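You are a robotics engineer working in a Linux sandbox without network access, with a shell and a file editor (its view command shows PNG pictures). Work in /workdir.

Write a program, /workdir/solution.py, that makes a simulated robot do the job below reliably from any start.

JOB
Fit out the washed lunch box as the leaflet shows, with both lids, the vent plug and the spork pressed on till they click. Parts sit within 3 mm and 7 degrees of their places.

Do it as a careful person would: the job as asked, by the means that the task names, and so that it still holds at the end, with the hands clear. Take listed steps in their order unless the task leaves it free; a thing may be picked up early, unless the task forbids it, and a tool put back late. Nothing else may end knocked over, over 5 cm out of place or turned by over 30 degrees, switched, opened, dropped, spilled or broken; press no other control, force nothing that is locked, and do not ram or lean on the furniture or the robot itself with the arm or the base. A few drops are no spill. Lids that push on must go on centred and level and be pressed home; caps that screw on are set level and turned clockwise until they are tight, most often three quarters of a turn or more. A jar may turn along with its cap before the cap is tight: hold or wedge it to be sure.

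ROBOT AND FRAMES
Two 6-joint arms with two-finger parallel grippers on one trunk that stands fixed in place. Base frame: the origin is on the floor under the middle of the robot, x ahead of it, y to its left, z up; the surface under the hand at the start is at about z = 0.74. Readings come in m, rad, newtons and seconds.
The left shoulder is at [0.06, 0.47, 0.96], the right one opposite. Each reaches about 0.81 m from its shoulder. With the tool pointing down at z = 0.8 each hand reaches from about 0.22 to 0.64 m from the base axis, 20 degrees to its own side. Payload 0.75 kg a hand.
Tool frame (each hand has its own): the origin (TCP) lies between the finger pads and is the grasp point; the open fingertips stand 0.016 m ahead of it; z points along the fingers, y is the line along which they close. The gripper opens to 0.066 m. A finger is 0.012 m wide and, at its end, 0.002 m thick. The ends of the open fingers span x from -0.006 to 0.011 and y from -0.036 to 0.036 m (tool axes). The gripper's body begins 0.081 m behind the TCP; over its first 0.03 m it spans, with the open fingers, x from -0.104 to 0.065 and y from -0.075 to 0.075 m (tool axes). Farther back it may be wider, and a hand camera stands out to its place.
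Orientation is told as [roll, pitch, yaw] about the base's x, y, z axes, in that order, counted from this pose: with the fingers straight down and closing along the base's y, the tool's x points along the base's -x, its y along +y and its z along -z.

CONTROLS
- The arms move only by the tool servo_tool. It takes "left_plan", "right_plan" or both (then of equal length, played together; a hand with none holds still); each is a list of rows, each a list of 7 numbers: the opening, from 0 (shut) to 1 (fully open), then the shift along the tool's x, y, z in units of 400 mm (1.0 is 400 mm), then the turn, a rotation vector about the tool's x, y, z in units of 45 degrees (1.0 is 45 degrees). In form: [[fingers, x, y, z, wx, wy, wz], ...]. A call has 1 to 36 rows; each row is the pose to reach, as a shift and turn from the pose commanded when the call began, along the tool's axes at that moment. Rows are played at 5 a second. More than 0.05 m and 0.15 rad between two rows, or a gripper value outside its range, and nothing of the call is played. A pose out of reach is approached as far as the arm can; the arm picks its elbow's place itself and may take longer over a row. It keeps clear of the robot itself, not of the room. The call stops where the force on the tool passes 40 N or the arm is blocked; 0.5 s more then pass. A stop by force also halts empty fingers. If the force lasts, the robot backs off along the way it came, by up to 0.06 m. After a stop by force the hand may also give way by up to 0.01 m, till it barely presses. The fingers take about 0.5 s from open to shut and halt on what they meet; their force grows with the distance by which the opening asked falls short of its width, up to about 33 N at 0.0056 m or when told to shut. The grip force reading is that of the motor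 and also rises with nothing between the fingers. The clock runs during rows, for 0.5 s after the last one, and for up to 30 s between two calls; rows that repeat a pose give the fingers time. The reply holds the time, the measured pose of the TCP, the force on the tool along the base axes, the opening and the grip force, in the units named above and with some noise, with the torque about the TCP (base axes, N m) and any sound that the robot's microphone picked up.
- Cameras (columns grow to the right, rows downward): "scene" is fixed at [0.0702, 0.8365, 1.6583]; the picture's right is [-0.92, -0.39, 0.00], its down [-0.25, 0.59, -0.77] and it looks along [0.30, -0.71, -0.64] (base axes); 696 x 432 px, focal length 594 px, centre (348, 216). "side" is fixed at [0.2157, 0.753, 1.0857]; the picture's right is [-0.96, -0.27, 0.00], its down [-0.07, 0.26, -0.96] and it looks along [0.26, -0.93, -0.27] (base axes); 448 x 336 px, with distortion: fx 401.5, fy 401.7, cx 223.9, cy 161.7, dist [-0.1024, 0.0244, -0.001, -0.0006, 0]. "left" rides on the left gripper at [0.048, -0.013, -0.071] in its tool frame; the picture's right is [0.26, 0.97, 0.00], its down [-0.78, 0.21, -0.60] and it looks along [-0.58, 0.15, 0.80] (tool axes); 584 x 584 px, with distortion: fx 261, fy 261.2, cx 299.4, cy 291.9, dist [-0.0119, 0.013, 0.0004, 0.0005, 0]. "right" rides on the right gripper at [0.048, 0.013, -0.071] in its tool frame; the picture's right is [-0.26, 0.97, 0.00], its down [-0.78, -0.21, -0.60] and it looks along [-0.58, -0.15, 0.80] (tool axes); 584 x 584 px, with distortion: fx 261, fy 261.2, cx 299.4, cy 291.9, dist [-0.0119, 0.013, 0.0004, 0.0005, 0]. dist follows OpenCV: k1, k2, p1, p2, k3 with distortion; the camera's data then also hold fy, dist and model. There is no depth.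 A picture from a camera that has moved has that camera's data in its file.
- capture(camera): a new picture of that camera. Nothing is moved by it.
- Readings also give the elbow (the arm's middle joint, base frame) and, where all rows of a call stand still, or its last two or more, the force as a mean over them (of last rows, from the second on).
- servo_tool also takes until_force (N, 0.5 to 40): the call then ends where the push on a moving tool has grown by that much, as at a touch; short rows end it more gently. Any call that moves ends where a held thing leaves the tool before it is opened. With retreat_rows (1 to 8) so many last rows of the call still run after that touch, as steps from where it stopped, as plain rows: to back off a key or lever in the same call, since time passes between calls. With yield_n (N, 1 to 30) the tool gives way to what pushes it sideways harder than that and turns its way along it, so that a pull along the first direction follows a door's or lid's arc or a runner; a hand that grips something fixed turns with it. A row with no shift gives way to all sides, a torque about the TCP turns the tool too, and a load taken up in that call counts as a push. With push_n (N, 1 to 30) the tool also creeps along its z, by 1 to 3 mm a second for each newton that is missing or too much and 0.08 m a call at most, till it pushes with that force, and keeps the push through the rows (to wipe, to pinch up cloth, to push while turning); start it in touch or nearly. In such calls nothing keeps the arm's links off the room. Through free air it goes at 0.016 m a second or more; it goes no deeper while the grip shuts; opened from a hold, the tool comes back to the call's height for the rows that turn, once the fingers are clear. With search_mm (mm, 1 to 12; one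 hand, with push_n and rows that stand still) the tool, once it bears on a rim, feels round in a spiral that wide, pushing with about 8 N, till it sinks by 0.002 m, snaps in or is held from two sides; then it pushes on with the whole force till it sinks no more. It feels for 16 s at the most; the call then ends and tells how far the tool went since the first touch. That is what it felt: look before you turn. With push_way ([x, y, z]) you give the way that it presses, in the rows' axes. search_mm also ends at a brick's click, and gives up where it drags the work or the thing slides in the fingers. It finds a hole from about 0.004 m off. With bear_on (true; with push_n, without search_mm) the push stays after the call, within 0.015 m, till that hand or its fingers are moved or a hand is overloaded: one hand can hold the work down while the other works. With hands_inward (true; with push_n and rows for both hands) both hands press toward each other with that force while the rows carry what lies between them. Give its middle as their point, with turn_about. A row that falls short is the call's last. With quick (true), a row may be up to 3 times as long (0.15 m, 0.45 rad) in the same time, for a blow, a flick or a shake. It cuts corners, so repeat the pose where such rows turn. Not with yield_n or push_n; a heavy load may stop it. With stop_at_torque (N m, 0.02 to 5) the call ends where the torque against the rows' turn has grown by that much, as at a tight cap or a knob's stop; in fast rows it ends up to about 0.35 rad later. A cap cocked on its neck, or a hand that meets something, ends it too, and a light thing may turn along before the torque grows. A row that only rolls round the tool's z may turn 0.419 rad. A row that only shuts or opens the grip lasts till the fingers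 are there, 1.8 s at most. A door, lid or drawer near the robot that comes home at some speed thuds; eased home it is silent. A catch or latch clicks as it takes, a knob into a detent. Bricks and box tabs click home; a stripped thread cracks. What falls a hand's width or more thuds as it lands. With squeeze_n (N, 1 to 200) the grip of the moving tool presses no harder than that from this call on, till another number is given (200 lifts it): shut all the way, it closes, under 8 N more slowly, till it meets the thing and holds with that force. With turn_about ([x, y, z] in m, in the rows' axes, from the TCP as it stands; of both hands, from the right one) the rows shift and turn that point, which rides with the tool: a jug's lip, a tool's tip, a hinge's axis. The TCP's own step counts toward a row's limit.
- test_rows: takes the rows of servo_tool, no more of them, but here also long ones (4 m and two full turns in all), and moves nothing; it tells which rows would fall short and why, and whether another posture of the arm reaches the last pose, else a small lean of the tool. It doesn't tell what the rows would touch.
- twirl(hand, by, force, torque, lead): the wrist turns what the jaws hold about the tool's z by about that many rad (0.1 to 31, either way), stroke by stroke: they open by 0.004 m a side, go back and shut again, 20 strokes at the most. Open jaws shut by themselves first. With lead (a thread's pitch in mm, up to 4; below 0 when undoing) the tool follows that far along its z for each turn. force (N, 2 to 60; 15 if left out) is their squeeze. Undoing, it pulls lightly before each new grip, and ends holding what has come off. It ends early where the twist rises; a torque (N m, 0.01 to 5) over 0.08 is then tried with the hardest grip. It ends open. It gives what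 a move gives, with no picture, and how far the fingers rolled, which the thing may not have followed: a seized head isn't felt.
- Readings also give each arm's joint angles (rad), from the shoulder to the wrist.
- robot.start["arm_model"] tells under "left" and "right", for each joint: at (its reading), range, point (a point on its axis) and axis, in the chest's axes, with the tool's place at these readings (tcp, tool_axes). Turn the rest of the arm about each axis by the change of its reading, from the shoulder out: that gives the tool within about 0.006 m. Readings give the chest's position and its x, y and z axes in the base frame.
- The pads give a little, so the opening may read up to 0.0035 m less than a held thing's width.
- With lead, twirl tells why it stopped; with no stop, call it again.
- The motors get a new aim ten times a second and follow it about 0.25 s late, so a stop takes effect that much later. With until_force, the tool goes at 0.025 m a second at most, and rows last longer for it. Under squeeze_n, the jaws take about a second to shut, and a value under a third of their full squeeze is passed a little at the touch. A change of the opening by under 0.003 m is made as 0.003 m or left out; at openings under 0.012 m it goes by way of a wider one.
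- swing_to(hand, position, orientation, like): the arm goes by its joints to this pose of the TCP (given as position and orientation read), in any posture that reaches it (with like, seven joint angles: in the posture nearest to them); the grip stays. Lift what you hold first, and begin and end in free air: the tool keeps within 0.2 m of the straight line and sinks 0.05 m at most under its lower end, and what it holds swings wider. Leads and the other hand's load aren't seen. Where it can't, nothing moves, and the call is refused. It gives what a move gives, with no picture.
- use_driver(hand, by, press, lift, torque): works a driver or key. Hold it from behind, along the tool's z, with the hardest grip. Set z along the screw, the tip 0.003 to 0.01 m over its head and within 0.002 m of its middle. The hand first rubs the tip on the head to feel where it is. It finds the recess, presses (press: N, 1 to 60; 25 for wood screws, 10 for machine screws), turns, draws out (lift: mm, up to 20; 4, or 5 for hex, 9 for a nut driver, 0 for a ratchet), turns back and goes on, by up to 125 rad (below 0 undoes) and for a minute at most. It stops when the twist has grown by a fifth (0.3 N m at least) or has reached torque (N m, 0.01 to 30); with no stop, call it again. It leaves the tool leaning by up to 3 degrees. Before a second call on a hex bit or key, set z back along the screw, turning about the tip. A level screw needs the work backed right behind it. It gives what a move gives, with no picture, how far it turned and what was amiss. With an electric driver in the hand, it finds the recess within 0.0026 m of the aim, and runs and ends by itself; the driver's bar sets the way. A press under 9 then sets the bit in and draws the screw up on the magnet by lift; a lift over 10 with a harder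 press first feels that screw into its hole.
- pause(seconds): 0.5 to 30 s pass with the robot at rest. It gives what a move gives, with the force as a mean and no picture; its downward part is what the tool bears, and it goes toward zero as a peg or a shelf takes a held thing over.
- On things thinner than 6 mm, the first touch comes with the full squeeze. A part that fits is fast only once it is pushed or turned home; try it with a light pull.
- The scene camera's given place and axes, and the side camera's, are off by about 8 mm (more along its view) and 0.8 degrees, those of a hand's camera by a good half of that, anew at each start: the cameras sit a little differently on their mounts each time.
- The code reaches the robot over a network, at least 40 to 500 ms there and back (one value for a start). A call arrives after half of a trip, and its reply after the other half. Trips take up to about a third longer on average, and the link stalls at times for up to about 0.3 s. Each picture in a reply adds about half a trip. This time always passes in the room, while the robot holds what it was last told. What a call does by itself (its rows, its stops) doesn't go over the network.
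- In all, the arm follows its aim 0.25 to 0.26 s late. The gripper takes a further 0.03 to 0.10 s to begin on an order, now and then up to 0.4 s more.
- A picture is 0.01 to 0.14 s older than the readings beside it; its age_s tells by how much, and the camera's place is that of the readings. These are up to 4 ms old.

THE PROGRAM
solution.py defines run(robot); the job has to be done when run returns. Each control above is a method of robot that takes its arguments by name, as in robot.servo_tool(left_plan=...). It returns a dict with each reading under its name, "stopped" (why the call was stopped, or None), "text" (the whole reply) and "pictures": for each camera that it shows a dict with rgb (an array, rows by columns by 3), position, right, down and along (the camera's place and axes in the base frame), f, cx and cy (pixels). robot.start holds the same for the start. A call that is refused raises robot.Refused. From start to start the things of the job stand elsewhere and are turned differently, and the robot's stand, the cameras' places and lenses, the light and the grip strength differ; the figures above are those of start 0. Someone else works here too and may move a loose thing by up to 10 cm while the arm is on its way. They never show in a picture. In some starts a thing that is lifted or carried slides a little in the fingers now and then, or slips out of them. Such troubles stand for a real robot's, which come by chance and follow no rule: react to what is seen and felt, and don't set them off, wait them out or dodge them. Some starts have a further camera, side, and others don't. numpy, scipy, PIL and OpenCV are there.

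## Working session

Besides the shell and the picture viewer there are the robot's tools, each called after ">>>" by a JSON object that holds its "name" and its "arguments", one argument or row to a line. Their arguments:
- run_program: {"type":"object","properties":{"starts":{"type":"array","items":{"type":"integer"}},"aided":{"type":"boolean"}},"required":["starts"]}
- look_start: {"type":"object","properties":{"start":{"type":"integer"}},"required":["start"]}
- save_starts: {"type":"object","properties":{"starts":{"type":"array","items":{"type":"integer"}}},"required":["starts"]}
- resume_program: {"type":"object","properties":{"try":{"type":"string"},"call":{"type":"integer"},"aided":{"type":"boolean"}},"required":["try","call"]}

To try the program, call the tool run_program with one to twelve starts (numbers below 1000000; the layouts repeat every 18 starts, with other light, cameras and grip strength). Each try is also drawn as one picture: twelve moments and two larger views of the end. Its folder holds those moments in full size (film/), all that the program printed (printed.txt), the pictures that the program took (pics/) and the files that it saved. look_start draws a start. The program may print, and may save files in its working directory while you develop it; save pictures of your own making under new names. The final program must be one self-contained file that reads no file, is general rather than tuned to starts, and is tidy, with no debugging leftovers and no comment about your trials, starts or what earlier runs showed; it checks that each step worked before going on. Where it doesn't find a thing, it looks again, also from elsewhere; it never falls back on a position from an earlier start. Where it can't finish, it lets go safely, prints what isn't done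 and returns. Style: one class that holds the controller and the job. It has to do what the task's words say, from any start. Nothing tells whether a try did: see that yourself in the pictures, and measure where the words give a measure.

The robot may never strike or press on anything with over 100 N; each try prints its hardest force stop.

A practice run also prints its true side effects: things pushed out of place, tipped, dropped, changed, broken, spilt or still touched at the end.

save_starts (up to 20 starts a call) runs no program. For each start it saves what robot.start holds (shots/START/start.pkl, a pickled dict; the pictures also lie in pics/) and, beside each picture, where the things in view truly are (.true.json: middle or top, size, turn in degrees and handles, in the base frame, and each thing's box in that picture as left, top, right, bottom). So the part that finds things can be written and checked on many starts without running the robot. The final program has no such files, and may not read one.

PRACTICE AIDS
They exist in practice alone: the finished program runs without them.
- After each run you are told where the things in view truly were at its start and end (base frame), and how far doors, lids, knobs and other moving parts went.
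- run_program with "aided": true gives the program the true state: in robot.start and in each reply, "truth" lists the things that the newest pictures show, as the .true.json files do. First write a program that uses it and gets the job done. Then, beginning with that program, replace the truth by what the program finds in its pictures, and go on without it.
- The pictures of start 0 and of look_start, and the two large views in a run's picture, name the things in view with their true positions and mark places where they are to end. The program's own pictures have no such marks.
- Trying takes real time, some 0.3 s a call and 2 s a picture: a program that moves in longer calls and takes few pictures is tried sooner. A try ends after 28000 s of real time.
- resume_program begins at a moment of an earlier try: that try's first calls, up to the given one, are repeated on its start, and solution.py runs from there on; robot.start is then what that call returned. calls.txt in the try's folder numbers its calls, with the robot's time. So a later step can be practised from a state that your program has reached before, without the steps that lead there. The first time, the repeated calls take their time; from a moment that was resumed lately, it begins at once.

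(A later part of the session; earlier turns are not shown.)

```bash
cd /workdir/tools; sed -n 920,1330p final.py
```

```text
            moves = inv(poses[:-1]) @ poses[1:]
            moved = np.c_[moves[:, :2, 3], np.sin(2 * yaw_of(moves)) / 2] / link_doubt
            data = np.vstack([unlevel, moved])
            size = norm(data, axis=1, keepdims=True) / softness + 1e-9
            return np.concatenate([(data * np.sqrt(np.log1p(size ** 2)) / size).ravel()] + priors)

        scaled = np.concatenate([self.arms[hand].errors / ERROR_SPREAD for hand in HANDS])
        for softness in (10, 2):
            scaled = least_squares(misses, scaled, max_nfev=12).x
        for hand, errors in zip(HANDS, scaled.reshape(2, -1) * ERROR_SPREAD):
            self.arms[hand].errors = errors

    # ------------------------------------------------------------ finding things

    def patches(self, view, piece, height):
        """Where the patches of a piece's colour and size would lie at this height, the largest first."""
        mask = np.uint8(self.colour_map(view, piece.colour) > 0.5) & (1 - view.fingers)
        _, _, stats, middles = cv2.connectedComponentsWithStats(
            cv2.morphologyEx(mask, cv2.MORPH_CLOSE, np.ones((3, 3), np.uint8)))
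        spots = self.ground(view, middles, height)
        scale = view.focal[0] / norm(spots - self.camera(view)[:3, 3], axis=1)
        extent = stats[:, 2:4].max(1) / scale / norm(np.ptp(piece.points, axis=0))
        likely = ((extent > 0.3) & (extent < 1.7) & (stats[:, 4] > 25)
                  & (spots[:, :2] > WORKSPACE[0]).all(1) & (spots[:, :2] < WORKSPACE[1]).all(1))
        return spots[sorted(np.flatnonzero(likely[1:]) + 1, key=lambda k: -stats[k, 4])[:6]]

    def discover(self, view, name, spread=STANDING):
        """The best fit of an upright thing anywhere in the picture, or None."""
        model, found = SHAPES[name], []
        middle = model.pieces[0].points.mean(0)
        for foot in (self.fitted[name][2, 3],) if name in self.fitted else FEET.get(name, (0,)):
            for x, y, _ in self.patches(view, model.pieces[0], TABLE + foot + middle[2]):
                for flip in (0, np.pi) if model.symmetry == 360 else (0,):
                    pose = level(x, y, TABLE + foot, flip) @ frame(position=-middle * (1, 1, 0))
                    yaws = np.arange(-90, 90, 10) * DEG if model.symmetry else (0,)
                    fit = self.search(view, name, pose, 0.01 + 0.25 * model.size.max(), yaws, spread)
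                    if self.credible(name, fit) and self.stands_free(view, name, fit.pose):
                        fit.upright = flatten(fit.pose, TABLE + foot)
                        found.append(fit)
        return max(found, key=lambda fit: fit.merit, default=None)

    @staticmethod
    def credible(name, fit):
        return fit.support > 0.55 and fit.count >= (40 if SHAPES[name].size.max() > 0.1 else 12)

    def stands_free(self, view, name, pose):
        """Rules out the leaflet's pictures, and the box's ring in place of the pot."""
        if self.leaflet is not None:
            sight = apply(inv(self.leaflet), np.linspace(self.camera(view)[:3, 3], pose[:3, 3], 40))
            if ((sight[:, 0] > LEAFLET_SLOPE * sight[:, 2]) & (abs(sight[:, 1]) < LEAFLET_WIDTH / 2 + 0.015)).any():
                return False
        return name != "pot" or not self.over_box(pose[:3, 3])

    def over_box(self, spot):
        return "box" in self.where and (abs(apply(inv(self.where["box"]), spot[None])[0, :2]) < (0.095, 0.06)).all()

    def find_step(self, views, near, far, length):
        """The middle of a straight line across the table, between near and far, behind which it gets brighter."""
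        x, y = np.arange(near, far, 0.002), np.arange(-0.5, 0.45, 0.01)
        points = np.stack(np.broadcast_arrays(x[:, None], y, TABLE), -1)
        shades = []
        for view in views:
            pixels = self.project(view, apply(inv(self.camera(view)), points))
            shade = np.log(self.sample(view.hsv[..., 2].copy(), pixels) + 5)
            outside = ((pixels < 0) | (pixels > view.image.shape[1::-1])).any(-1)
            shade[outside | (self.sample(view.fingers, pixels) > 0)] = np.nan
            shades.append(np.clip(shade[4:] - shade[:-4], -0.6, 0.6))
        rise = np.float32(np.nansum(shades, 0) / np.maximum(np.isfinite(shades).sum(0), 1))
        yaws = np.arange(-20, 20.1, 0.5) * DEG
        rows = np.arange(len(rise))[:, None, None] - np.tan(yaws)[:, None] * y / 0.002
        lines = self.sample(rise, np.stack(np.broadcast_arrays(np.arange(len(y)), rows), -1)).reshape(rows.shape)
        scores = np.maximum(lines - 0.15, 0) @ (abs(y[:, None] - y) < length / 2)
        row, turned, middle = np.unravel_index(scores.argmax(), scores.shape)
        return level(x[row + 2] - np.tan(yaws[turned]) * y[middle], y[middle], TABLE, yaws[turned])

    def viewpoints(self, hand, target, distance, roll=0.0, lean=0.0, past_box=False):
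        """Poses from which the camera has the target above the fingers in its picture, and their costs.
        They lean from the shoulder's side; to see past the box they may also sway across that."""
        toward = np.arctan2(*(target - SHOULDER[hand])[1::-1])
        sway = 27 if past_box else 0
        rolls, leans, sways = np.mgrid[-150:151:15, -10:61:5, -sway:sway + 1:9].reshape(3, -1) * DEG
        poses = (frame(turn(np.outer(sways, about(2, toward)[:, 0])) @ pointing(toward + rolls, leans, toward), target)
                 @ frame(position=(0.14 * distance - 0.048, 0, 0.071 - distance)))
        cost = abs(leans - lean) + 0.4 * abs(rolls - roll) + 0.5 * abs(sways)
        cost += 30 * np.maximum(0, SAFE_HEIGHT - 0.04 - poses[:, 2, 3]) + self.misgiving(poses)
        cost += 10 * (self.slack(hand, poses) < 0.02) + 10 * (self.body_room(poses) < 0.02)
        return poses, cost + (3 * self.screening(hand, poses, target) if past_box else 0)

    def eyes(self, hand, tools):
        return (tools @ self.arms[hand].mount)[..., :3, 3]

    def screening(self, hand, tools, spot):
        """Share of a small thing at this spot that the box hides from the camera at these tool poses."""
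        return np.mean([self.hidden(corner, self.eyes(hand, tools), {"box": self.where["box"]})
                        for corner in spot + grid((-8, 8), (-8, 8), -6)], 0)

    def seeing_hand(self, spot):
        """The nearer hand, unless the other sees a spot much better."""
        return min(HANDS, key=lambda hand: self.viewpoints(hand, spot, 0.2, past_box=True)[1].min()
                   + 0.7 * (hand != self.nearer_hand(spot)))

    def body_room(self, poses):
        """How far the gripper's body stays from the robot's own stand and from the leaflet."""
        gaps = (apply(poses, GRIPPER_BODY)[..., ::2] - STAND_EDGE).max(-1)
        if self.leaflet is not None:
            points = apply(inv(self.leaflet) @ poses, GRIPPER_BODY)
            gaps = np.minimum(gaps, np.maximum(LEAFLET_SLOPE * points[..., 2] - points[..., 0],
                                               abs(points[..., 1]) - LEAFLET_WIDTH / 2 - 0.015))
        return gaps.min(-1)

    def misgiving(self, poses):
        """Cost of tool poses for being like those at which something has gone wrong, or for bringing
        the gripper's body low over the neighbouring things."""
        _, y, z = np.moveaxis(apply(poses, GRIPPER_BODY), -1, 0)
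        return 9.0 * ((y > LEFT_BOUND - 0.02) & (z < NEIGHBOURS_TOP)).any(-1) + sum(
            4.0 * (norm(poses[..., :2, 3] - pose[:2, 3], axis=-1) < 0.035)
            * (norm(poses[..., :3, :3] - pose[:3, :3], axis=(-2, -1)) < 0.25) for pose in self.mishaps)

    def look_from(self, hand, pose):
        self.travel(hand, pose)
        return self.look(hand)

    def look_at(self, hand, target, distance, **options):
        poses, cost = self.viewpoints(hand, np.asarray(target), distance, **options)
        return self.look_from(hand, poses[cost.argmin()])

    def make_way(self, hand):
        """Park the other hand."""
        other = HANDS[hand == "left"]
        if norm(self.arms[other].goal[:3, 3] - PARKED[other][:3, 3]) > 0.02:
            self.transfer(other, PARKED[other])

    def travel(self, hand, goal):
        self.make_way(hand)
        self.transfer(hand, goal)

    def transfer(self, hand, goal):
        """Go to a pose over the top of everything."""
        start = self.arms[hand].goal
        poses = [raised(pose, SAFE_HEIGHT - pose[2, 3]) for pose in (start, goal) if pose[2, 3] < SAFE_HEIGHT - 0.005]
        self.move(hand, *(self.within_reach(hand, pose) for pose in poses + [goal]))

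    def within_reach(self, hand, pose):
        """The pose, drawn toward the shoulder or pushed away from it as far as the joints demand."""
        inward = (SHOULDER[hand] - pose[:3, 3]) * (1, 1, 0)
        shares = np.outer(np.linspace(0, 0.25, 51), (1, -1)).ravel()
        poses = frame(position=np.outer(shares, inward)) @ pose
        return poses[np.argmax(self.slack(hand, poses) > 0)]

    @staticmethod
    def nearer_hand(spot):
        return min(HANDS, key=lambda hand: norm(spot - SHOULDER[hand]))

    def overview(self, hand, roll=0, lean=15):
        """Pictures of the hand's half of the table."""
        side = np.sign(SHOULDER[hand][1])
        for x, y, own_roll in ((0.35, 0.32, 30), (0.54, 0.3, 15), (0.54, 0.06, 30), (0.35, 0.06, 45)):
            yield self.look_at(hand, (x, side * y, TABLE), 0.36, roll=side * (own_roll + roll) * DEG, lean=lean * DEG)

    def sweep(self, spot=None):
        """Pictures of a spot, and then of the whole table from ever other sides."""
        if spot is not None:
            for roll in (0, 100, -100):
                yield self.look_at(self.nearer_hand(spot), spot, 0.3, roll=roll * DEG)
        for roll, lean in ((0, 15), (-120, 0), (100, 30)):
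            for hand in HANDS:
                yield from self.overview(hand, roll, lean)

    def survey(self):
        """Calibrate both arms on the box, and find everything on the table."""
        views = []
        for hand in HANDS:
            self.transfer(hand, PARKED[hand])
            self.set_opening(hand, FULL_OPENING)
        for hand in HANDS[::-1]:
            views += self.overview(hand)
            self.calibrate_camera(views[-4:])
        for view in views:
            self.sight_box(view)
        if "box" not in self.where and not any(self.sight_box(view) for view in self.sweep()):
            raise RuntimeError("the box is not to be found")
        close = []
        for hand in HANDS:
            for roll, lean, distance in CALIBRATION_VIEWS:
                close.append(self.look_at(hand, self.where["box"][:3, 3] + (0, 0, 0.03), distance,
                                          roll=roll * DEG, lean=lean * DEG))
                self.sight_box(close[-1])
        self.table_edge = self.find_step(views + close, STAND_EDGE[0], 0.4, 0.75)
        self.leaflet = self.find_step(views + close, 0.56, 0.82, LEAFLET_WIDTH)
        for name in (*SEATS, "rack"):
            fits = [fit for fit in (self.discover(view, name) for view in views) if fit]
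            if fits:
                self.lay(name, max(fits, key=lambda fit: fit.merit).upright)
        for name in SEATS:
            if name not in self.where:
                self.locate(name)

    def record(self, name, pose):
        """Note where a thing was found; a fitted one tells where the box is."""
        if name in self.fitted:
            self.where["box"] = pose @ inv(self.fitted[name])
        else:
            self.where[name] = pose

    def lay(self, name, pose):
        """Note where a thing is, and that this is how it rests."""
        self.lying[name] = inv(flatten(pose, TABLE)) @ pose
        self.record(name, pose)
        if name == "ice pack" and abs(pose[2, 0]) > 0.7:
            self.handling[name] = ON_ITS_SIDE
        elif name in RIGHTING:
            self.handling[name] = (RIGHTING if lean_of(pose) > FALLEN else HANDLING)[name]

    def has_fallen(self, name):
        return self.handling[name] is not HANDLING[name]

    def at_rest(self, name):
        """A thing's last known place, at the height and with the tilt at which it rests."""
        lying = self.fitted[name] if name in self.fitted else self.lying.get(name, np.eye(4))
        return flatten(self.scene()[name] @ inv(lying), TABLE) @ lying

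    def sight_box(self, view):
        fit = self.search(view, "box", self.where["box"], 0.04, spread=LOOSE) if "box" in self.where else None
        if fit:
            flipped = self.fit(view, "box", fit.pose @ frame(about(2, np.pi)), LOOSE, reaches=(3, 2.5))
            fit = flipped if flipped.count > fit.count + 8 else fit
        if not fit or not self.credible("box", fit):
            fit = self.discover(view, "box", LOOSE)
        if fit:
            seen = inv(self.camera(view)) @ fit.pose
            self.note_box(view, fit)
            self.calibrate()
            self.where["box"] = flatten(self.camera(view) @ seen, TABLE)
        return fit is not None

    def inspect(self, name):
        """Look at a thing from close by, anew if it has moved, and tell its ends apart."""
        for _ in range(3):
            spot = self.scene()[name][:3, 3]
            target, distance = spot + (0, 0, 0.02), 0.1 + 0.55 * max(SHAPES[name].size.max(), 0.09)
            view = self.look_at(self.seeing_hand(target), target, distance, past_box=True)
            fit = self.discover(view, name) if len(FEET.get(name, ())) > 1 else None
            if fit:
                self.lay(name, fit.upright)
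            if not self.track(view, name, 0.03):
                return False
            if name in SEATS and name not in self.fitted:
                self.turned_round(view, name)
            if norm(self.scene()[name][:3, 3] - spot) < MOVED:
                return True
        return False

    def triangulate(self, views, name, spot):
        """Where the rays through the patches of a thing's colour near this spot meet, or None."""
        across, eyes = [], []
        for view in views:
            spots, eye = self.patches(view, SHAPES[name].fallen[0], spot[2]), self.camera(view)[:3, 3]
            for near in spots[norm(spots - spot, axis=1) < 0.07][:1]:
                across.append(np.eye(3) - np.outer(near - eye, near - eye) / norm(near - eye) ** 2)
                eyes.append(across[-1] @ eye)
        return np.linalg.solve(sum(across), sum(eyes)) if len(eyes) > 1 else None

    def settled(self, name, pose):
        """A measured pose, made exact where the part rests squarely, and how far it was off what it rests on."""
        model = SHAPES[name]
        middle = frame(position=model.fallen[0].points.mean(0))
        if not model.symmetry:
            pose = pose @ frame(about(2, -np.arctan2(pose[2, 0], pose[2, 1])))
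        tilt = SQUARE_TILTS[lean_of(pose @ inv(SQUARE_TILTS)).argmin()]
        carrier = pose @ middle @ inv(tilt)
        if lean_of(carrier) < (3.5 if model.symmetry else 14) * DEG:
            pose = flatten(carrier) @ tilt @ inv(middle)
        tops = [TABLE]
        for other, place in self.others(name).items():
            spot = (inv(place) @ carrier)[:2, 3]
            tops += [place[2, 3] + high[2] for low, high in SHAPES[other].solids
                     if (low[:2] < spot).all() and (spot < high[:2]).all()]
        lowest = min(apply(pose, piece.points)[:, 2].min() for piece in model.fallen)
        gap = min(lowest - np.array(tops), key=abs)
        return raised(pose, -gap) if gap < (3 if model.symmetry else 7) * MM else pose, abs(gap)

    def look_twice(self, hand, spot):
        """Pictures of a spot from two directions that are well apart."""
        poses, cost = self.viewpoints(hand, spot, 0.2, past_box=True)
        poses, cost = poses[np.argsort(cost)[:600]], np.sort(cost)[:600]
        eyes = self.eyes(hand, poses)
        pairs = cost[:, None] + cost + 4 * ramp(cdist(eyes, eyes), 0.115, 0)
        return [self.look_from(hand, poses[index]) for index in divmod(pairs.argmin(), len(poses))]

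    def look_low(self, hand, name, spot):
        """A picture of a spot from as much from the side as there is room for."""
        tools, opening, scene = frame(position=spot) @ LOW_VIEWS, self.arms[hand].opening, self.others(name)
        cost = self.access(hand, tools, LIFT, opening, scene) + 100 * LOW_VIEWS[:, 2, 3]
        cost[(self.clearance(tools, *gripper(opening), scene) < 0.015) | (self.screening(hand, tools, spot) > 0.3)
             | (apply(tools, GRIPPER_BODY)[..., 1].max(-1) > LEFT_BOUND)] = np.inf
        if np.isinf(cost.min()):
            return self.look_at(hand, spot, 0.18, lean=30 * DEG, past_box=True)
        return self.look_from(hand, tools[cost.argmin()])

    def likely_spots(self, view, name, last):
        """Where a part may lie that shows in a picture, on top of the box or on the table: the two
        spots nearest to where it was last."""
        piece = SHAPES[name].fallen[0]
        high = [spot for spot in self.patches(view, piece, TABLE + 0.068) if self.over_box(spot)]
        spots = [spot for spot in (*high, *self.patches(view, piece, TABLE + 0.015))
                 if self.over_table(spot) and self.stands_free(view, name, frame(position=spot))]
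        return sorted(spots, key=lambda spot: norm(spot - last))[:2]

    def over_table(self, spot):
        """Whether a point is over the part of the table that belongs to the job, and at most as high as the box."""
        x, _, z = apply(inv(self.table_edge), spot[None])[0]
        return x > 0 and spot[1] < LEFT_BOUND and -0.008 < z < 0.1

    def snowflake(self, views, pose):
        """Evidence for or against the snowflake, which marks the top of the ice pack, if it lies at this pose."""
        evidence, points = 0, apply(pose, grid(np.arange(-8, 9), np.arange(-8, 9), 22))
        for view in views:
            eye = self.camera(view)[:3, 3]
            pixels = self.project(view, apply(inv(self.camera(view)), points))
            facing = (eye - points.mean(0)) @ pose[:3, 2] / norm(eye - points.mean(0))
            if not (self.hidden(eye, points, self.others("ice pack")).any() or self.sample(view.fingers, pixels).any()):
                pale, full = np.percentile(self.sample(view.hsv[..., 1].copy(), pixels), (3, 80))
                evidence += max(facing - 0.15, 0) * np.sign(0.75 * full - pale)
        return evidence

    def study(self, name, spot):
        """Look from three sides how a part lies that may have fallen over; tells whether it is there.
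        One that was on its side is unlikely to have turned end for end."""
        hand = self.seeing_hand(spot)
        views = self.look_twice(hand, spot)
        centre = self.triangulate(views, name, spot)
        if centre is None or not self.over_table(centre):
            return False
        views.append(self.look_low(hand, name, centre))
        centre = self.triangulate(views, name, spot)
        if SHAPES[name].fallen[0].colour == "bright":       # only its upper side is lit
            centre[2] -= 0.3 * SHAPES[name].size[0]
        middle = frame(position=SHAPES[name].fallen[0].points.mean(0))
        guesses = level(*centre, np.arange(0, 360, 15) * DEG) @ TILTS[name][:, None] @ inv(middle)
        scores = sum(np.array([[self.slide_over(view, name, guess, 0.006)[0] for guess in row] for row in guesses])
                     for view in views)
        axis = self.scene()[name][:2, 2]
        poses, fits = guesses[np.arange(len(guesses)), (scores + 0.03 * guesses[..., :2, 2] @ axis).argmax(1)], []
        for angle, reaches in ((10, (8, 4, 2.5)), (4, (4, 2.5)), (1.5, (3, 2.5))):
            spread = np.r_[2 * MM, 2 * MM, 0.04 * SHAPES[name].size.max(), np.full(3, angle * DEG)]
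            for view in views:
                poses = [self.slide_over(view, name, pose, 0.005)[1] for pose in poses]
                fits.append([self.fit(view, name, pose, spread, pivot=flatten(pose @ middle), reaches=reaches)
                             for pose in poses])
                poses = [fit.pose for fit in fits[-1]]
        last = np.array(fits[-len(views):]).T
        rests, gaps = zip(*(self.settled(name, pose) for pose in poses))
        merits = [sum(fit.merit for fit in each) * (1 - 15 * min(gap, 0.01)) * (1 - 0.3 * (rest[:2, 2] @ axis < -0.7))
                  for each, gap, rest in zip(last, gaps, rests)]
        best = np.argmax(merits)
        if sum(self.credible(name, fit) for fit in last[best]) < 2:
            return False
        faces = rests[best], rests[best] @ middle @ tipped(1, 180)[0] @ inv(middle)
        self.lay(name, max(faces, key=lambda pose: self.snowflake(views, pose)) if name == "ice pack" else faces[0])
        return self.has_fallen(name) or self.inspect(name)

    def locate(self, name):
        """Make sure where a thing is; search for it if it is not where it was last seen. A part that
        may have fallen over is studied, unless it is the pot and plainly stands."""
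        last = self.scene().get(name)
        wary = last is not None and name in RIGHTING and name in self.shaken
        plain, studied = not wary or name == "pot" and not self.has_fallen(name), []
        if last is not None and plain and self.inspect(name):
            return
        for view in self.sweep(None if last is None else last[:3, 3]):
            fit = self.discover(view, name) if plain else None
            if fit:
                self.lay(name, fit.upright)
                if self.inspect(name):
                    return
            for spot in self.likely_spots(view, name, last[:3, 3]) if wary else ():
                if all(norm(spot - old) > 0.02 for old in studied):
                    studied.append(spot)
                    if self.study(name, spot):
                        return
        self.shaken.add(name)
        raise RuntimeError(f"the {name} is not to be found")

    # ------------------------------------------------------------ planning

    @staticmethod
    def clearance(poses, points, room, scene):
        """How far points that need this room stay from the things when they come down to these poses."""
        least = (apply(poses, points)[..., 2] - room).min(-1) - TABLE + 0.002
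        for name, pose in scene.items():
            if norm(poses[..., :2, 3] - pose[:2, 3], axis=-1).min() > 0.28:
                continue
            local = np.float32(apply(inv(pose) @ poses, points))
            for low, high in SHAPES[name].solids:
                radius = 0 if SHAPES[name].symmetry else high[0]
                x, y = (abs(local[..., k] - (low[k] + high[k]) / 2) - (high[k] - low[k]) / 2 + radius for k in (0, 1))
                beside = np.hypot(np.maximum(x, 0), np.maximum(y, 0)) + np.minimum(np.maximum(x, y), 0) - radius
                least = np.minimum(least, (np.maximum(beside, local[..., 2] - high[2]) - room).min(-1))
        return least

    def crowding(self, poses, opening, scene):
        gap = self.clearance(poses, *gripper(opening), scene)
        return np.where(gap > 0.5 * MM, 3 * ramp(gap, 6 * MM, 0) ** 2, np.inf)

    def strain(self, hand, poses, lift, grips=np.eye(4)):
        """Cost of tool poses, or of grips on things at these poses, and of lifting from them:
        a stretched arm and a leaning tool are clumsy."""
        wrist = (poses[..., :3, :] @ (grips @ (0, 0, -WRIST_TO_TOOL, 1))[..., None])[..., 0]
        wrist -= SHOULDER[hand] + self.arms[hand].errors[6:9]
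        stretch = np.maximum(norm(wrist, axis=-1), norm(wrist + (0, 0, lift), axis=-1))
        slant, down = ((poses[..., 2, :] * grips[..., axis]).sum(-1) for axis in (1, 2))
```

```bash
cd /workdir/tools; sed -n 1330,1740p final.py
```

```text
        slant, down = ((poses[..., 2, :] * grips[..., axis]).sum(-1) for axis in (1, 2))
        cost = (np.maximum(stretch - 0.56, 0) / 0.015) ** 2 + 12 * (1 + down) + 200 * slant ** 2
        return np.where((stretch < 0.6) & (down < -0.55) & (abs(slant) < 0.66), cost, np.inf)

    def access(self, hand, tools, lift, opening, scene):
        """Cost of coming down to these tool poses."""
        cost = self.strain(hand, tools, lift)
        near = np.isfinite(cost)
        if near.any():
            tools = tools[near]
            joints = self.joints_for(hand, np.array([tools, raised(tools, lift)]))
            free = ((joints > JOINT_LOW) & (joints < JOINT_HIGH)).all((0, 2)) & (self.body_room(tools) > 0.012)
            extra = 0.08 * joints[0, :, 5] ** 2 + self.crowding(tools, opening, scene) + self.misgiving(tools)
            cost[near] += np.where(free, extra, np.inf)
        return cost

    def others(self, name):
        return {other: pose for other, pose in self.scene().items() if other != name}

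    def grips_at(self, name, pose):
        """Tool poses of each grip on each of a thing's equal turns."""
        return (pose @ SHAPES[name].turns)[:, None] @ self.handling[name].grips

    def pick_cost(self, hand, name):
        """Cost of each grip. Of slanting fingers the lower one comes to rest first; the spork is seen
        best with its handle under the camera."""
        how, tools = self.handling[name], self.grips_at(name, self.where[name])
        tools[..., 2, 3] += abs(tools[..., 2, 1]) * how.gap / 2
        bowl_first = (name == "spork") & (how.grips[:, 0, 0] > 0)
        return self.access(hand, tools, LIFT, how.width + how.gap, self.others(name)) + 0.8 * bowl_first

    def put_cost(self, hand, name, target, lift):
        how = self.handling[name]
        return self.access(hand, self.grips_at(name, target), lift, how.width + how.release, self.others(name))

    def plan(self, name, target, lift, picks):
        """The best way to take a thing to the target with one grip, or None."""
        plans = []
        for hand, pick in picks.items():
            if np.isfinite(pick).any():
                put = self.put_cost(hand, name, target, lift)
                costs = pick.min(0) + put.min(0)
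                best, turns = costs.argmin(), SHAPES[name].turns
                plans.append(SimpleNamespace(
                    hand=hand, cost=costs[best], grip=self.handling[name].grips[best],
                    source=self.where[name] @ turns[pick[:, best].argmin()], turn=turns[put[:, best].argmin()]))
        return min((plan for plan in plans if np.isfinite(plan.cost)), key=lambda plan: plan.cost, default=None)

    def meeting_cost(self, hand, grips):
        """Cost of each grip at each place where the hands can meet: the tool leans toward the other
        hand, and the joints keep off their limits, also when it draws back."""
        tools = MEETINGS @ grips[:, None]
        joints = self.joints_for(hand, np.array([tools, tools @ frame(position=(0, 0, -0.07))]))
        slack = np.minimum(joints - JOINT_LOW, JOINT_HIGH - joints).min((0, -1))
        leaning = (tools[..., 2, 2] < -0.5) & (tools[..., 1, 2] * np.sign(SHOULDER[hand][1]) < -0.4)
        return np.where(leaning & (slack > 0.05), 3 * ramp(slack, 0.4, 0) ** 2 + 0.3 * joints[0, ..., 3] ** 2, np.inf)

    def plan_passing(self, name):
        """The best way to take a fallen divider by its edges and pass it to the hand that fits it, or None."""
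        place, upright, plans = SEATS[name], copy(self), []
        upright.handling = HANDLING
        turns, edges, faces = SHAPES[name].turns, self.handling[name].grips, HANDLING[name].grips
        for giver, taker in (HANDS, HANDS[::-1]):
            pick = self.pick_cost(giver, name)[0] + 8 * edges[:, 0, 2] ** 2
            put = upright.put_cost(taker, name, raised(self.seat_pose(name), place.drop), place.stops[0] - place.drop)
            givings, takings = np.argsort(pick)[:40], np.argsort(put.min(0))[:16]
            giving = pick[givings, None] + self.meeting_cost(giver, edges[givings])
            for turned in turns:
                costs = giving[:, None] + put.min(0)[takings, None] + self.meeting_cost(taker, turned @ faces[takings])
                for index in np.argsort(costs.min(-1), axis=None)[:np.isfinite(costs.min(-1)).sum()]:
                    given, taken = divmod(index, len(takings))
                    if gap_between(edges[givings[given]], turned @ faces[takings[taken]]) > 0.008:
                        plans.append(SimpleNamespace(
                            hand=giver, cost=costs[given, taken].min(), grip=edges[givings[given]],
                            source=self.where[name], meeting=MEETINGS[costs[given, taken].argmin()], taker=taker,
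                            turned=turned, new_grip=faces[takings[taken]], turn=turns[put[:, takings[taken]].argmin()]))
                        break
        return min(plans, key=lambda plan: plan.cost, default=None)

    def plan_fitting(self, name):
        if name in DIVIDERS and self.has_fallen(name):
            return self.plan_passing(name)
        place = SEATS[name]
        return self.plan(name, raised(self.seat_pose(name), place.drop), place.stops[0] - place.drop, self.picks(name))

    def picks(self, name):
        return {hand: self.pick_cost(hand, name) for hand in HANDS}

    def seat_pose(self, name, box=None):
        """Where a part belongs, with the box where it is or at these poses."""
        host = SEATS[name].host
        if host == "box":
            return (self.where["box"] if box is None else box) @ SEATS[name].pose
        return (self.scene()[host] if box is None else self.seat_pose(host, box)) @ SEATS[name].pose

    @staticmethod
    def apart(name, poses, other, pose):
        """Gap between the footprints of two things, at least."""
        offset = inv(pose) @ poses
        turned, shift = offset[..., :2, :2], offset[..., :2, 3]
        own, theirs = SHAPES[name].size[:2] / 2, SHAPES[other].size[:2] / 2
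        along_theirs = abs(shift) - theirs - (abs(turned) @ own if SHAPES[name].symmetry else own)
        along_own = (abs(np.einsum("...ij,...i->...j", turned, shift)) - own
                     - (theirs @ abs(turned) if SHAPES[other].symmetry else theirs))
        return np.maximum(along_theirs, along_own).max(-1)

    def table_spots(self, name, pitch, half_width, yaws):
        """Poses at which a thing stands well on the table and short of the leaflet."""
        x, y, yaw = (values.ravel() for values in np.meshgrid(
            np.arange(0.24, 0.6, pitch), np.arange(-half_width, half_width, pitch), yaws))
        poses = level(x, y, TABLE, yaw)
        corners = grid((-500, 500), (-500, 500), 0) * SHAPES[name].size
        return poses[(apply(inv(self.table_edge) @ poses, corners)[..., 0].min(-1) > 0.012)
                     & (apply(inv(self.leaflet) @ poses, corners)[..., 0].max(-1) < -0.03)]

    def reach_cost(self, hand, name, poses, lift, crowding=0):
        """Cost of each grip at each of many poses, by the arm's reach alone."""
        grips = SHAPES[name].turns[:, None] @ self.handling[name].grips
        return np.concatenate([(self.strain(hand, batch[:, None, None], lift, grips) + crowding).min(1)
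                               for batch in np.array_split(poses, 1 + len(poses) // 200)])

    def fitting_cost(self, name, boxes):
        """Cost of fitting a part with the box at each of these poses; a small part may be put down on the way."""
        order = list(SEATS)
        home = level(0, 0)
        scene = {"box": home, **{part: self.seat_pose(part, home) for part in order[:order.index(name)]}}
        tools = self.grips_at(name, raised(self.seat_pose(name, home), SEATS[name].drop))
        crowding = self.crowding(tools, self.handling[name].width + self.handling[name].release, scene)
        picks = np.array([pick.min(0) for pick in self.picks(name).values()])[:, None]
        puts = np.array([self.reach_cost(hand, name, self.seat_pose(name, boxes), SEATS[name].stops[0], crowding)
                         for hand in HANDS])
        detour = 4 + min(picks.min(), 10) if name in SMALL_PARTS else 30
        return np.minimum((picks + puts).min((0, 2)), np.minimum(detour + puts.min((0, 2)), 60))

    def rehearse(self, box, in_the_way):
        """Cost of the rest of the job with the box at this pose, with all obstacles and joint limits."""
        future, cost = copy(self), 0
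        future.where = {name: pose for name, pose in {**self.where, "box": box}.items() if name not in in_the_way}
        future.fitted = dict(self.fitted)
        for name in (name for name in SEATS if name not in self.fitted):
            place, seat = SEATS[name], future.seat_pose(name)
            puts = np.array([future.put_cost(hand, name, raised(seat, place.drop), place.stops[0] - place.drop).min(0)
                             for hand in HANDS])
            picks = (np.zeros_like(puts) if name in in_the_way
                     else np.array([pick.min(0) for pick in future.picks(name).values()]))
            detour = 4 + picks.min() + puts.min() if name in SMALL_PARTS else np.inf
            cost += min((picks + puts).min(), detour, 60)
            future.fitted[name] = inv(box) @ seat
            future.where.pop(name, None)
        return cost

    def work_place(self):
        """Where the box should stand for the arms to reach what is left to do, and the parts in the way."""
        boxes = self.table_spots("box", 0.012, 0.13, np.arange(0, 360, 15) * DEG)
        boxes = np.concatenate([[self.where["box"]], boxes[boxes[:, 0, 3] < 0.5]])
        blocks = {name: self.apart("box", boxes, name, pose) < ROOM.get(name, 0.025)
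                  for name, pose in self.where.items() if name != "box"}
        picks = self.picks("box")
        moving = 3 + sum(np.where(block, 4 if name in SMALL_PARTS else np.inf, 0) for name, block in blocks.items())
        moving[0] = 0
        free = np.flatnonzero(np.isfinite(moving))
        cost = moving[free] + sum(self.fitting_cost(name, boxes[free]) for name in SEATS if name not in self.fitted)
        cost[1:] += np.min([(pick.min(0) + self.reach_cost(hand, "box", boxes[free[1:]], LIFT)).min(1)
                            for hand, pick in picks.items()], 0) / 2
        rehearsed = {}
        while len(rehearsed) < 30 and free[cost.argmin()] not in rehearsed:
            index = free[cost.argmin()]
            in_the_way = [name for name, block in blocks.items() if index and block[index]]
            plan = self.plan("box", boxes[index], LIFT, picks) if index else SimpleNamespace(cost=0)
            exact = moving[index] + plan.cost / 2 + self.rehearse(boxes[index], in_the_way) if plan else 500
            offsets = inv(boxes[index]) @ boxes[free]
            alike = (norm(offsets[:, :2, 3], axis=1) < 0.03) & (abs(yaw_of(offsets)) < 5 * DEG)
            cost[alike] = np.maximum(cost[alike], exact + 0.01 * (free[alike] != index))
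            rehearsed[index] = exact, boxes[index] if index else None, in_the_way
        return min(rehearsed.values(), key=lambda entry: entry[0])[1:]

    def free_spots(self, name, box, span):
        """Poses on the table, turned by up to the span, that are clear of everything, and how cramped they are."""
        spots = self.table_spots(name, 0.02, 0.31, np.arange(0, span or 1, 30) * DEG)
        scene = list(self.others(name).items()) + [("box", box)]
        gap = np.min([self.apart(name, spots, other, pose) for other, pose in scene], 0)
        return spots[gap > 0.028], 3 * ramp(gap[gap > 0.028], 0.06, 0.028)

    def resting_place(self, name, box):
        """A free spot to which a small part can be taken, and from which it can be fitted."""
        spots, cost = self.free_spots(name, box, SHAPES[name].symmetry)
        picks, seat = self.picks(name), self.seat_pose(name, box)[None]
        rests = {hand: self.reach_cost(hand, name, spots, LIFT) for hand in HANDS}
        cost += np.min([(picks[hand].min(0) + rests[hand]).min(1) for hand in HANDS], 0)
        tidy = 10 * ramp(-self.handling[name].grips[:, 2, 2], np.cos(15 * DEG), np.cos(40 * DEG))
        onward = [(rests[hand] + tidy + self.reach_cost(hand, name, seat, SEATS[name].stops[0])).min(1)
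                  for hand in HANDS]
        cost += np.minimum(np.min(onward, 0), 20) + 3 * norm(spots[:, :2, 3] - self.scene()[name][:2, 3], axis=1)
        for spot in spots[np.argsort(cost)[:20]]:
            plan = self.plan(name, spot, LIFT, picks)
            if plan:
                return spot, plan
        return None, None

    def supposing(self, name, pose):
        """A copy of the job in which a part lies at this pose."""
        future = copy(self)
        future.where, future.lying, future.handling = dict(self.where), dict(self.lying), dict(self.handling)
        future.lay(name, pose)
        return future

    def prospect(self, name, spot):
        """Cost of going on with a part from this spot: of fitting it, or of taking it to turn it further up."""
        future = self.supposing(name, flatten(spot, TABLE) if self.handling[name] is ON_ITS_SIDE else spot)
        if future.has_fallen(name) and name not in DIVIDERS:
            onward = future.handling[name].grips[:, 2, 2] < (0.8 if spot[2, 2] < -0.5 else -0.6)
            return min(pick[:, onward].min() for pick in future.picks(name).values())
        plan = future.plan_fitting(name)
        return min(plan.cost, 20) if plan else np.inf if name in DIVIDERS else 20

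    def righting_place(self, name, box):
        """A free spot on which a fallen part can be stood up, or else be laid handily for going on."""
        picks = self.picks(name)
        for tilts in self.handling[name].rests:
            spots, cost = self.free_spots(name, box, 360 if lean_of(tilts[0]) else SHAPES[name].symmetry)
            spots = np.concatenate([spots @ resting(name, tilt) for tilt in tilts])
            cost = np.tile(cost, len(tilts)) + 10 * np.maximum(0.34 - spots[:, 0, 3], 0)
            reach = np.min([(picks[hand].min(0) + self.reach_cost(hand, name, spots, LIFT)).min(1)
                            for hand in HANDS], 0)
            order = np.argsort(cost + reach)[:np.isfinite(reach).sum()]
            options = []
            for index in order[np.unique(np.geomspace(1, len(order), 120).astype(int)) - 1] if len(order) else ():
                plan = self.plan(name, spots[index], LIFT, picks)
                total = cost[index] + plan.cost + self.prospect(name, spots[index]) if plan else np.inf
                if np.isfinite(total):
                    options.append((total, spots[index], plan))
            if options:
                return min(options, key=lambda option: option[0])[1:]
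        return None, None

    def racked(self):
        return [name for name in DIVIDERS if name in self.where and name not in self.shaken]

    def rack_cost(self, shift):
        """Cost of taking the dividers out of the rack if it were shifted so."""
        racked = {name: shift @ self.where[name] for name in self.racked()}
        scene, cost = {**self.scene(), **racked, "rack": shift @ self.where["rack"]}, 0
        for name, pose in racked.items():
            how, others = self.handling[name], {other: scene[other] for other in scene if other != name}
            cost += min(40, *(self.access(hand, self.grips_at(name, pose), LIFT, how.width + how.gap, others).min()
                              for hand in HANDS))
        return cost

    def plan_towing(self):
        """How to draw the rack a little nearer by one of its dividers, or None if that gains nothing."""
        plans, still = [], self.rack_cost(np.eye(4))
        around = {name: pose for name, pose in self.where.items() if name not in (*self.racked(), "rack")}
        name = min(self.racked(), key=lambda name: self.where[name][0, 3])
        pose, how = self.where[name], self.handling[name]
        tilts = np.arange(-8, 9, 2) * DEG
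        tools = (self.grips_at(name, pose).reshape(-1, 1, 4, 4) @ frame(position=PAD) @ frame(about(0, tilts))
                 @ frame(position=-PAD))
        picks = {hand: (self.access(hand, tools, LIFT, how.width + how.gap, self.others(name))
                        + 200 * tilts ** 2).ravel() for hand in HANDS}
        tools = tools.reshape(-1, 4, 4)
        for way, yaw in np.mgrid[-40:41:10, -21:22:7].reshape(2, -1).T * (MM, DEG):
            shift = pose @ level(0, way, 0, yaw) @ inv(pose)
            rack = shift @ self.where["rack"]
            offset = inv(self.rack_home) @ rack
            if (norm(offset[:2, 3]) > 0.042 or abs(yaw_of(offset)) > 22 * DEG or rack[0, 3] > self.where["rack"][0, 3]
                    or any(self.apart("rack", rack, other, place) < 0.008 for other, place in around.items())):
                continue
            gain = still - self.rack_cost(shift) - 20 * abs(way) - 2 * abs(yaw)
            for hand, pick in picks.items() if gain > 3 else ():
                costs = pick + self.access(hand, shift @ tools, LIFT, how.width + how.gap, around)
                plans.append(SimpleNamespace(hand=hand, name=name, grip=inv(pose) @ tools[costs.argmin()],
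                                             way=way, yaw=yaw, cost=0.2 * costs.min() - gain))
        return min((plan for plan in plans if plan.cost < 0), key=lambda plan: plan.cost, default=None)

    # ------------------------------------------------------------ handling

    def track(self, view, name, radius=0.012):
        """Update a thing's pose from a picture, searching within the radius; tells whether it is there."""
        pose = self.at_rest(name)
        fit = unmoved = self.fit(view, name, pose, UNMOVED)
        if radius and (fit.support < 0.9 or fit.count < 80):
            fits = [self.search(view, name, pose, radius)]
            if max(fit.support, fits[0].support) < 0.8:
                fits += [self.fit(view, name, level(x * MM, y * MM, 0) @ pose) for x in (-5, 5) for y in (-5, 5)]
            fit = max([unmoved] + fits, key=lambda fit: fit.merit + 4 * (fit is unmoved))
        if not self.credible(name, fit) or not radius and fit.doubt[:2].max() > 0.7 * MM:
            return False
        self.record(name, fit.pose)
        return True

    def turned_round(self, view, name):
        """Tell the ends of a part apart by where its colour shows; true if they had been mistaken."""
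        if SHAPES[name].symmetry != 360 or name == "box" or self.has_fallen(name):
            return False
        pieces, pose = SHAPES[name].pieces, self.scene()[name]
        flipped = self.fit(view, name, pose @ frame(about(2, np.pi))).pose
        evidence = (2 * ramp(self.colour_map(view, pieces[0].colour, True), 0.1, 0.6) - 1) * (1 - view.fingers)
        scores = [np.sum(evidence * self.paint(view, [apply(inv(self.camera(view)) @ each, piece.points)
                                                      for piece in pieces if piece.colour == pieces[0].colour]))
                  for each in (pose, flipped)]
        if scores[1] < scores[0] + 10:
            return False
        self.record(name, flipped)
        return True

    def check_grip(self, view, jostled=False):
        """Measure how the held thing lies in the fingers; tells whether it has slid or tilted there."""
        arm, tool = self.arms[view.hand], self.true_pose(view.hand, view.joints)
        pads, believed, fresh = tool @ frame(position=PAD - (0, 0, 0.003)), tool @ inv(arm.grip), not arm.in_view
        if not self.holds(view.hand):
            raise RuntimeError(f"the {arm.held} has slipped out of the fingers")

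        def refit(drop, tilt, spread, reaches):
            start = raised(pads, -drop * MM) @ frame(about(1, tilt * DEG))
            fit = self.fit(view, arm.held, start @ inv(pads) @ believed, spread, pivot=start, reaches=reaches)
            likelihood = 1 - 0.003 * abs(drop) - 0.005 * abs(tilt) - 0.05 * (drop * tilt != 0)
            fit.merit = fit.count * fit.support * likelihood
            return fit

        fit = steady = refit(0, 0, PICKED, (7, 4, 2.5)) if fresh else refit(0, 0, IN_HAND, (3, 2.5))
        strained = not fresh and norm(steady.step[:3]) > 1.5 * MM
        if strained or steady.support < 0.8:
            astray = steady.support < (0.4 if not jostled else 0.5 if arm.held in VAGUE_PARTS else 0.8)
            drops = (0, 3, 6, 9, 12) + (-3, -6) * astray
            tilts = (0,) + (-4, 4, -8, 8, -14, 14, -22, 22) * astray
            best = max((refit(drop, tilt, PICKED if fresh else SLIPPED, (4, 2.5)) for drop in drops for tilt in tilts),
                       key=lambda fit: fit.merit)
            slip = step_of(inv(pads) @ best.pose @ inv(believed) @ pads)
            gain = best.support - steady.support
            if (gain > (-0.03 if strained else 0.1) and (best.support > 0.7 or gain > 0.3)
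                    and best.count > max(0.75 * arm.in_view, 0.95 * steady.count)
                    and (fresh or norm(slip[:3]) > 2.5 * MM or abs(slip[4]) > 3 * DEG)):
                fit = best
        if fit.support < 0.25:
            raise RuntimeError(f"the {arm.held} lies askew in the fingers")
        if fit is not steady or (fit.support > 0.7 and (fresh or norm(fit.step[3:]) > 0.9 * DEG)):
            spin = 0 if SHAPES[arm.held].symmetry else yaw_of(inv(believed) @ fit.pose)
            arm.grip, arm.in_view = frame(about(2, spin)) @ inv(fit.pose) @ tool, fit.count
        return fit is not steady

    def holds(self, hand):
        return self.reading[hand + "_width"] > 0.8 * MM

    def straddle(self, hand, name, grip):
        """Bring the open fingers down on both sides of a thing; returns the tool's goal."""
        goal, how = self.where[name] @ grip, self.handling[name]
        self.travel(hand, raised(goal, SAFE_HEIGHT - goal[2, 3]))
        self.set_opening(hand, how.width + how.gap)
        self.move(hand, raised(goal, LIFT))
        view, spot = self.look(hand), self.where[name][:3, 3]
        if not self.track(view, name) or self.turned_round(view, name) or norm(self.where[name][:3, 3] - spot) > MOVED:
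            raise RuntimeError(f"the {name} does not lie as expected")
        goal = self.where[name] @ grip
        self.approach(hand, raised(goal, LIFT - 0.012), 2 * MM)
        if not self.lower(hand, goal, 1 * MM) and self.miss(hand)[2] < -0.0035 - abs(goal[2, 1]) * how.gap / 2:
            raise RuntimeError(f"the fingers do not get down beside the {name}")
        if how.sink:
            self.lower(hand, raised(goal, -how.sink), 3 * MM, 0.002)
        else:
            self.relax(hand)
        return goal

    def close_on(self, hand, name, grip, goal):
        """Shut the fingers, which are meant to be at the goal, and take the thing to be held with this grip."""
        arm, how = self.arms[hand], self.handling[name]
        along = (inv(goal) @ self.tool(hand))[:3, 3] * (1, 0, 1)
        width = self.set_opening(hand, 0)
        tilt = turn_of((inv(goal) @ self.tool(hand))[:3, :3])[1]
        if abs(width - how.width + MM) > 2 * MM + how.sink / 3:
            raise RuntimeError(f"the fingers did not close on the {name}")
        arm.held, arm.grip, arm.in_view = name, grip @ frame(about(1, tilt), along), 0

    def pick(self, name, plan):
        hand, arm = plan.hand, self.arms[plan.hand]
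        self.lying[name] = self.lying.get(name, np.eye(4)) @ inv(self.where[name]) @ plan.source
        self.where[name] = plan.source
        if name in TIPPY_PARTS:
            self.shaken.add(name)
        goal = self.straddle(hand, name, plan.grip)
        self.close_on(hand, name, plan.grip, goal)
        arm.source = self.where.pop(name)
        self.rise(hand, LIFT)
        arm.goal = raised(goal, LIFT)
        self.check_grip(self.look(hand))

    def draw_back(self, hand, opening):
        """Open the fingers in free air, and draw the tool back along its own axis."""
        self.set_opening(hand, opening)
        self.rise(hand, 0.07, axes=self.tool(hand)[:3, :3] @ DOWN)
        self.arms[hand].goal = self.tool(hand)

    def pass_on(self, name, plan):
        """Hold out a divider that is held by its edges, and take it by its tab with the other hand."""
        giver, taker, opening = self.arms[plan.hand], self.arms[plan.taker], HANDLING[name].width + 0.025
        self.carry(plan.hand, plan.meeting)
        self.check_grip(self.look(plan.hand))
        self.set_opening(plan.taker, opening)
        grip = plan.turned @ plan.new_grip
        try:
            self.move(plan.taker, *(self.scene()[name] @ grip @ frame(position=(0, 0, -back))
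                                    for back in (0.07, 0.035)))
            fit = self.search(self.look(plan.taker), name, self.scene()[name], 0.012, spread=PASSED)
            if fit.support < 0.4:
                raise RuntimeError(f"the {name} is not seen in the other hand")
            goal = fit.pose @ grip
            if not self.lower(plan.taker, goal, 1 * MM, 0.01, goal[:3, :3] @ DOWN):
                raise RuntimeError(f"the fingers do not get round the {name}")
            self.relax(plan.taker)
            self.handling[name] = HANDLING[name]
            self.close_on(plan.taker, name, plan.new_grip, goal)
        except RuntimeError:
```

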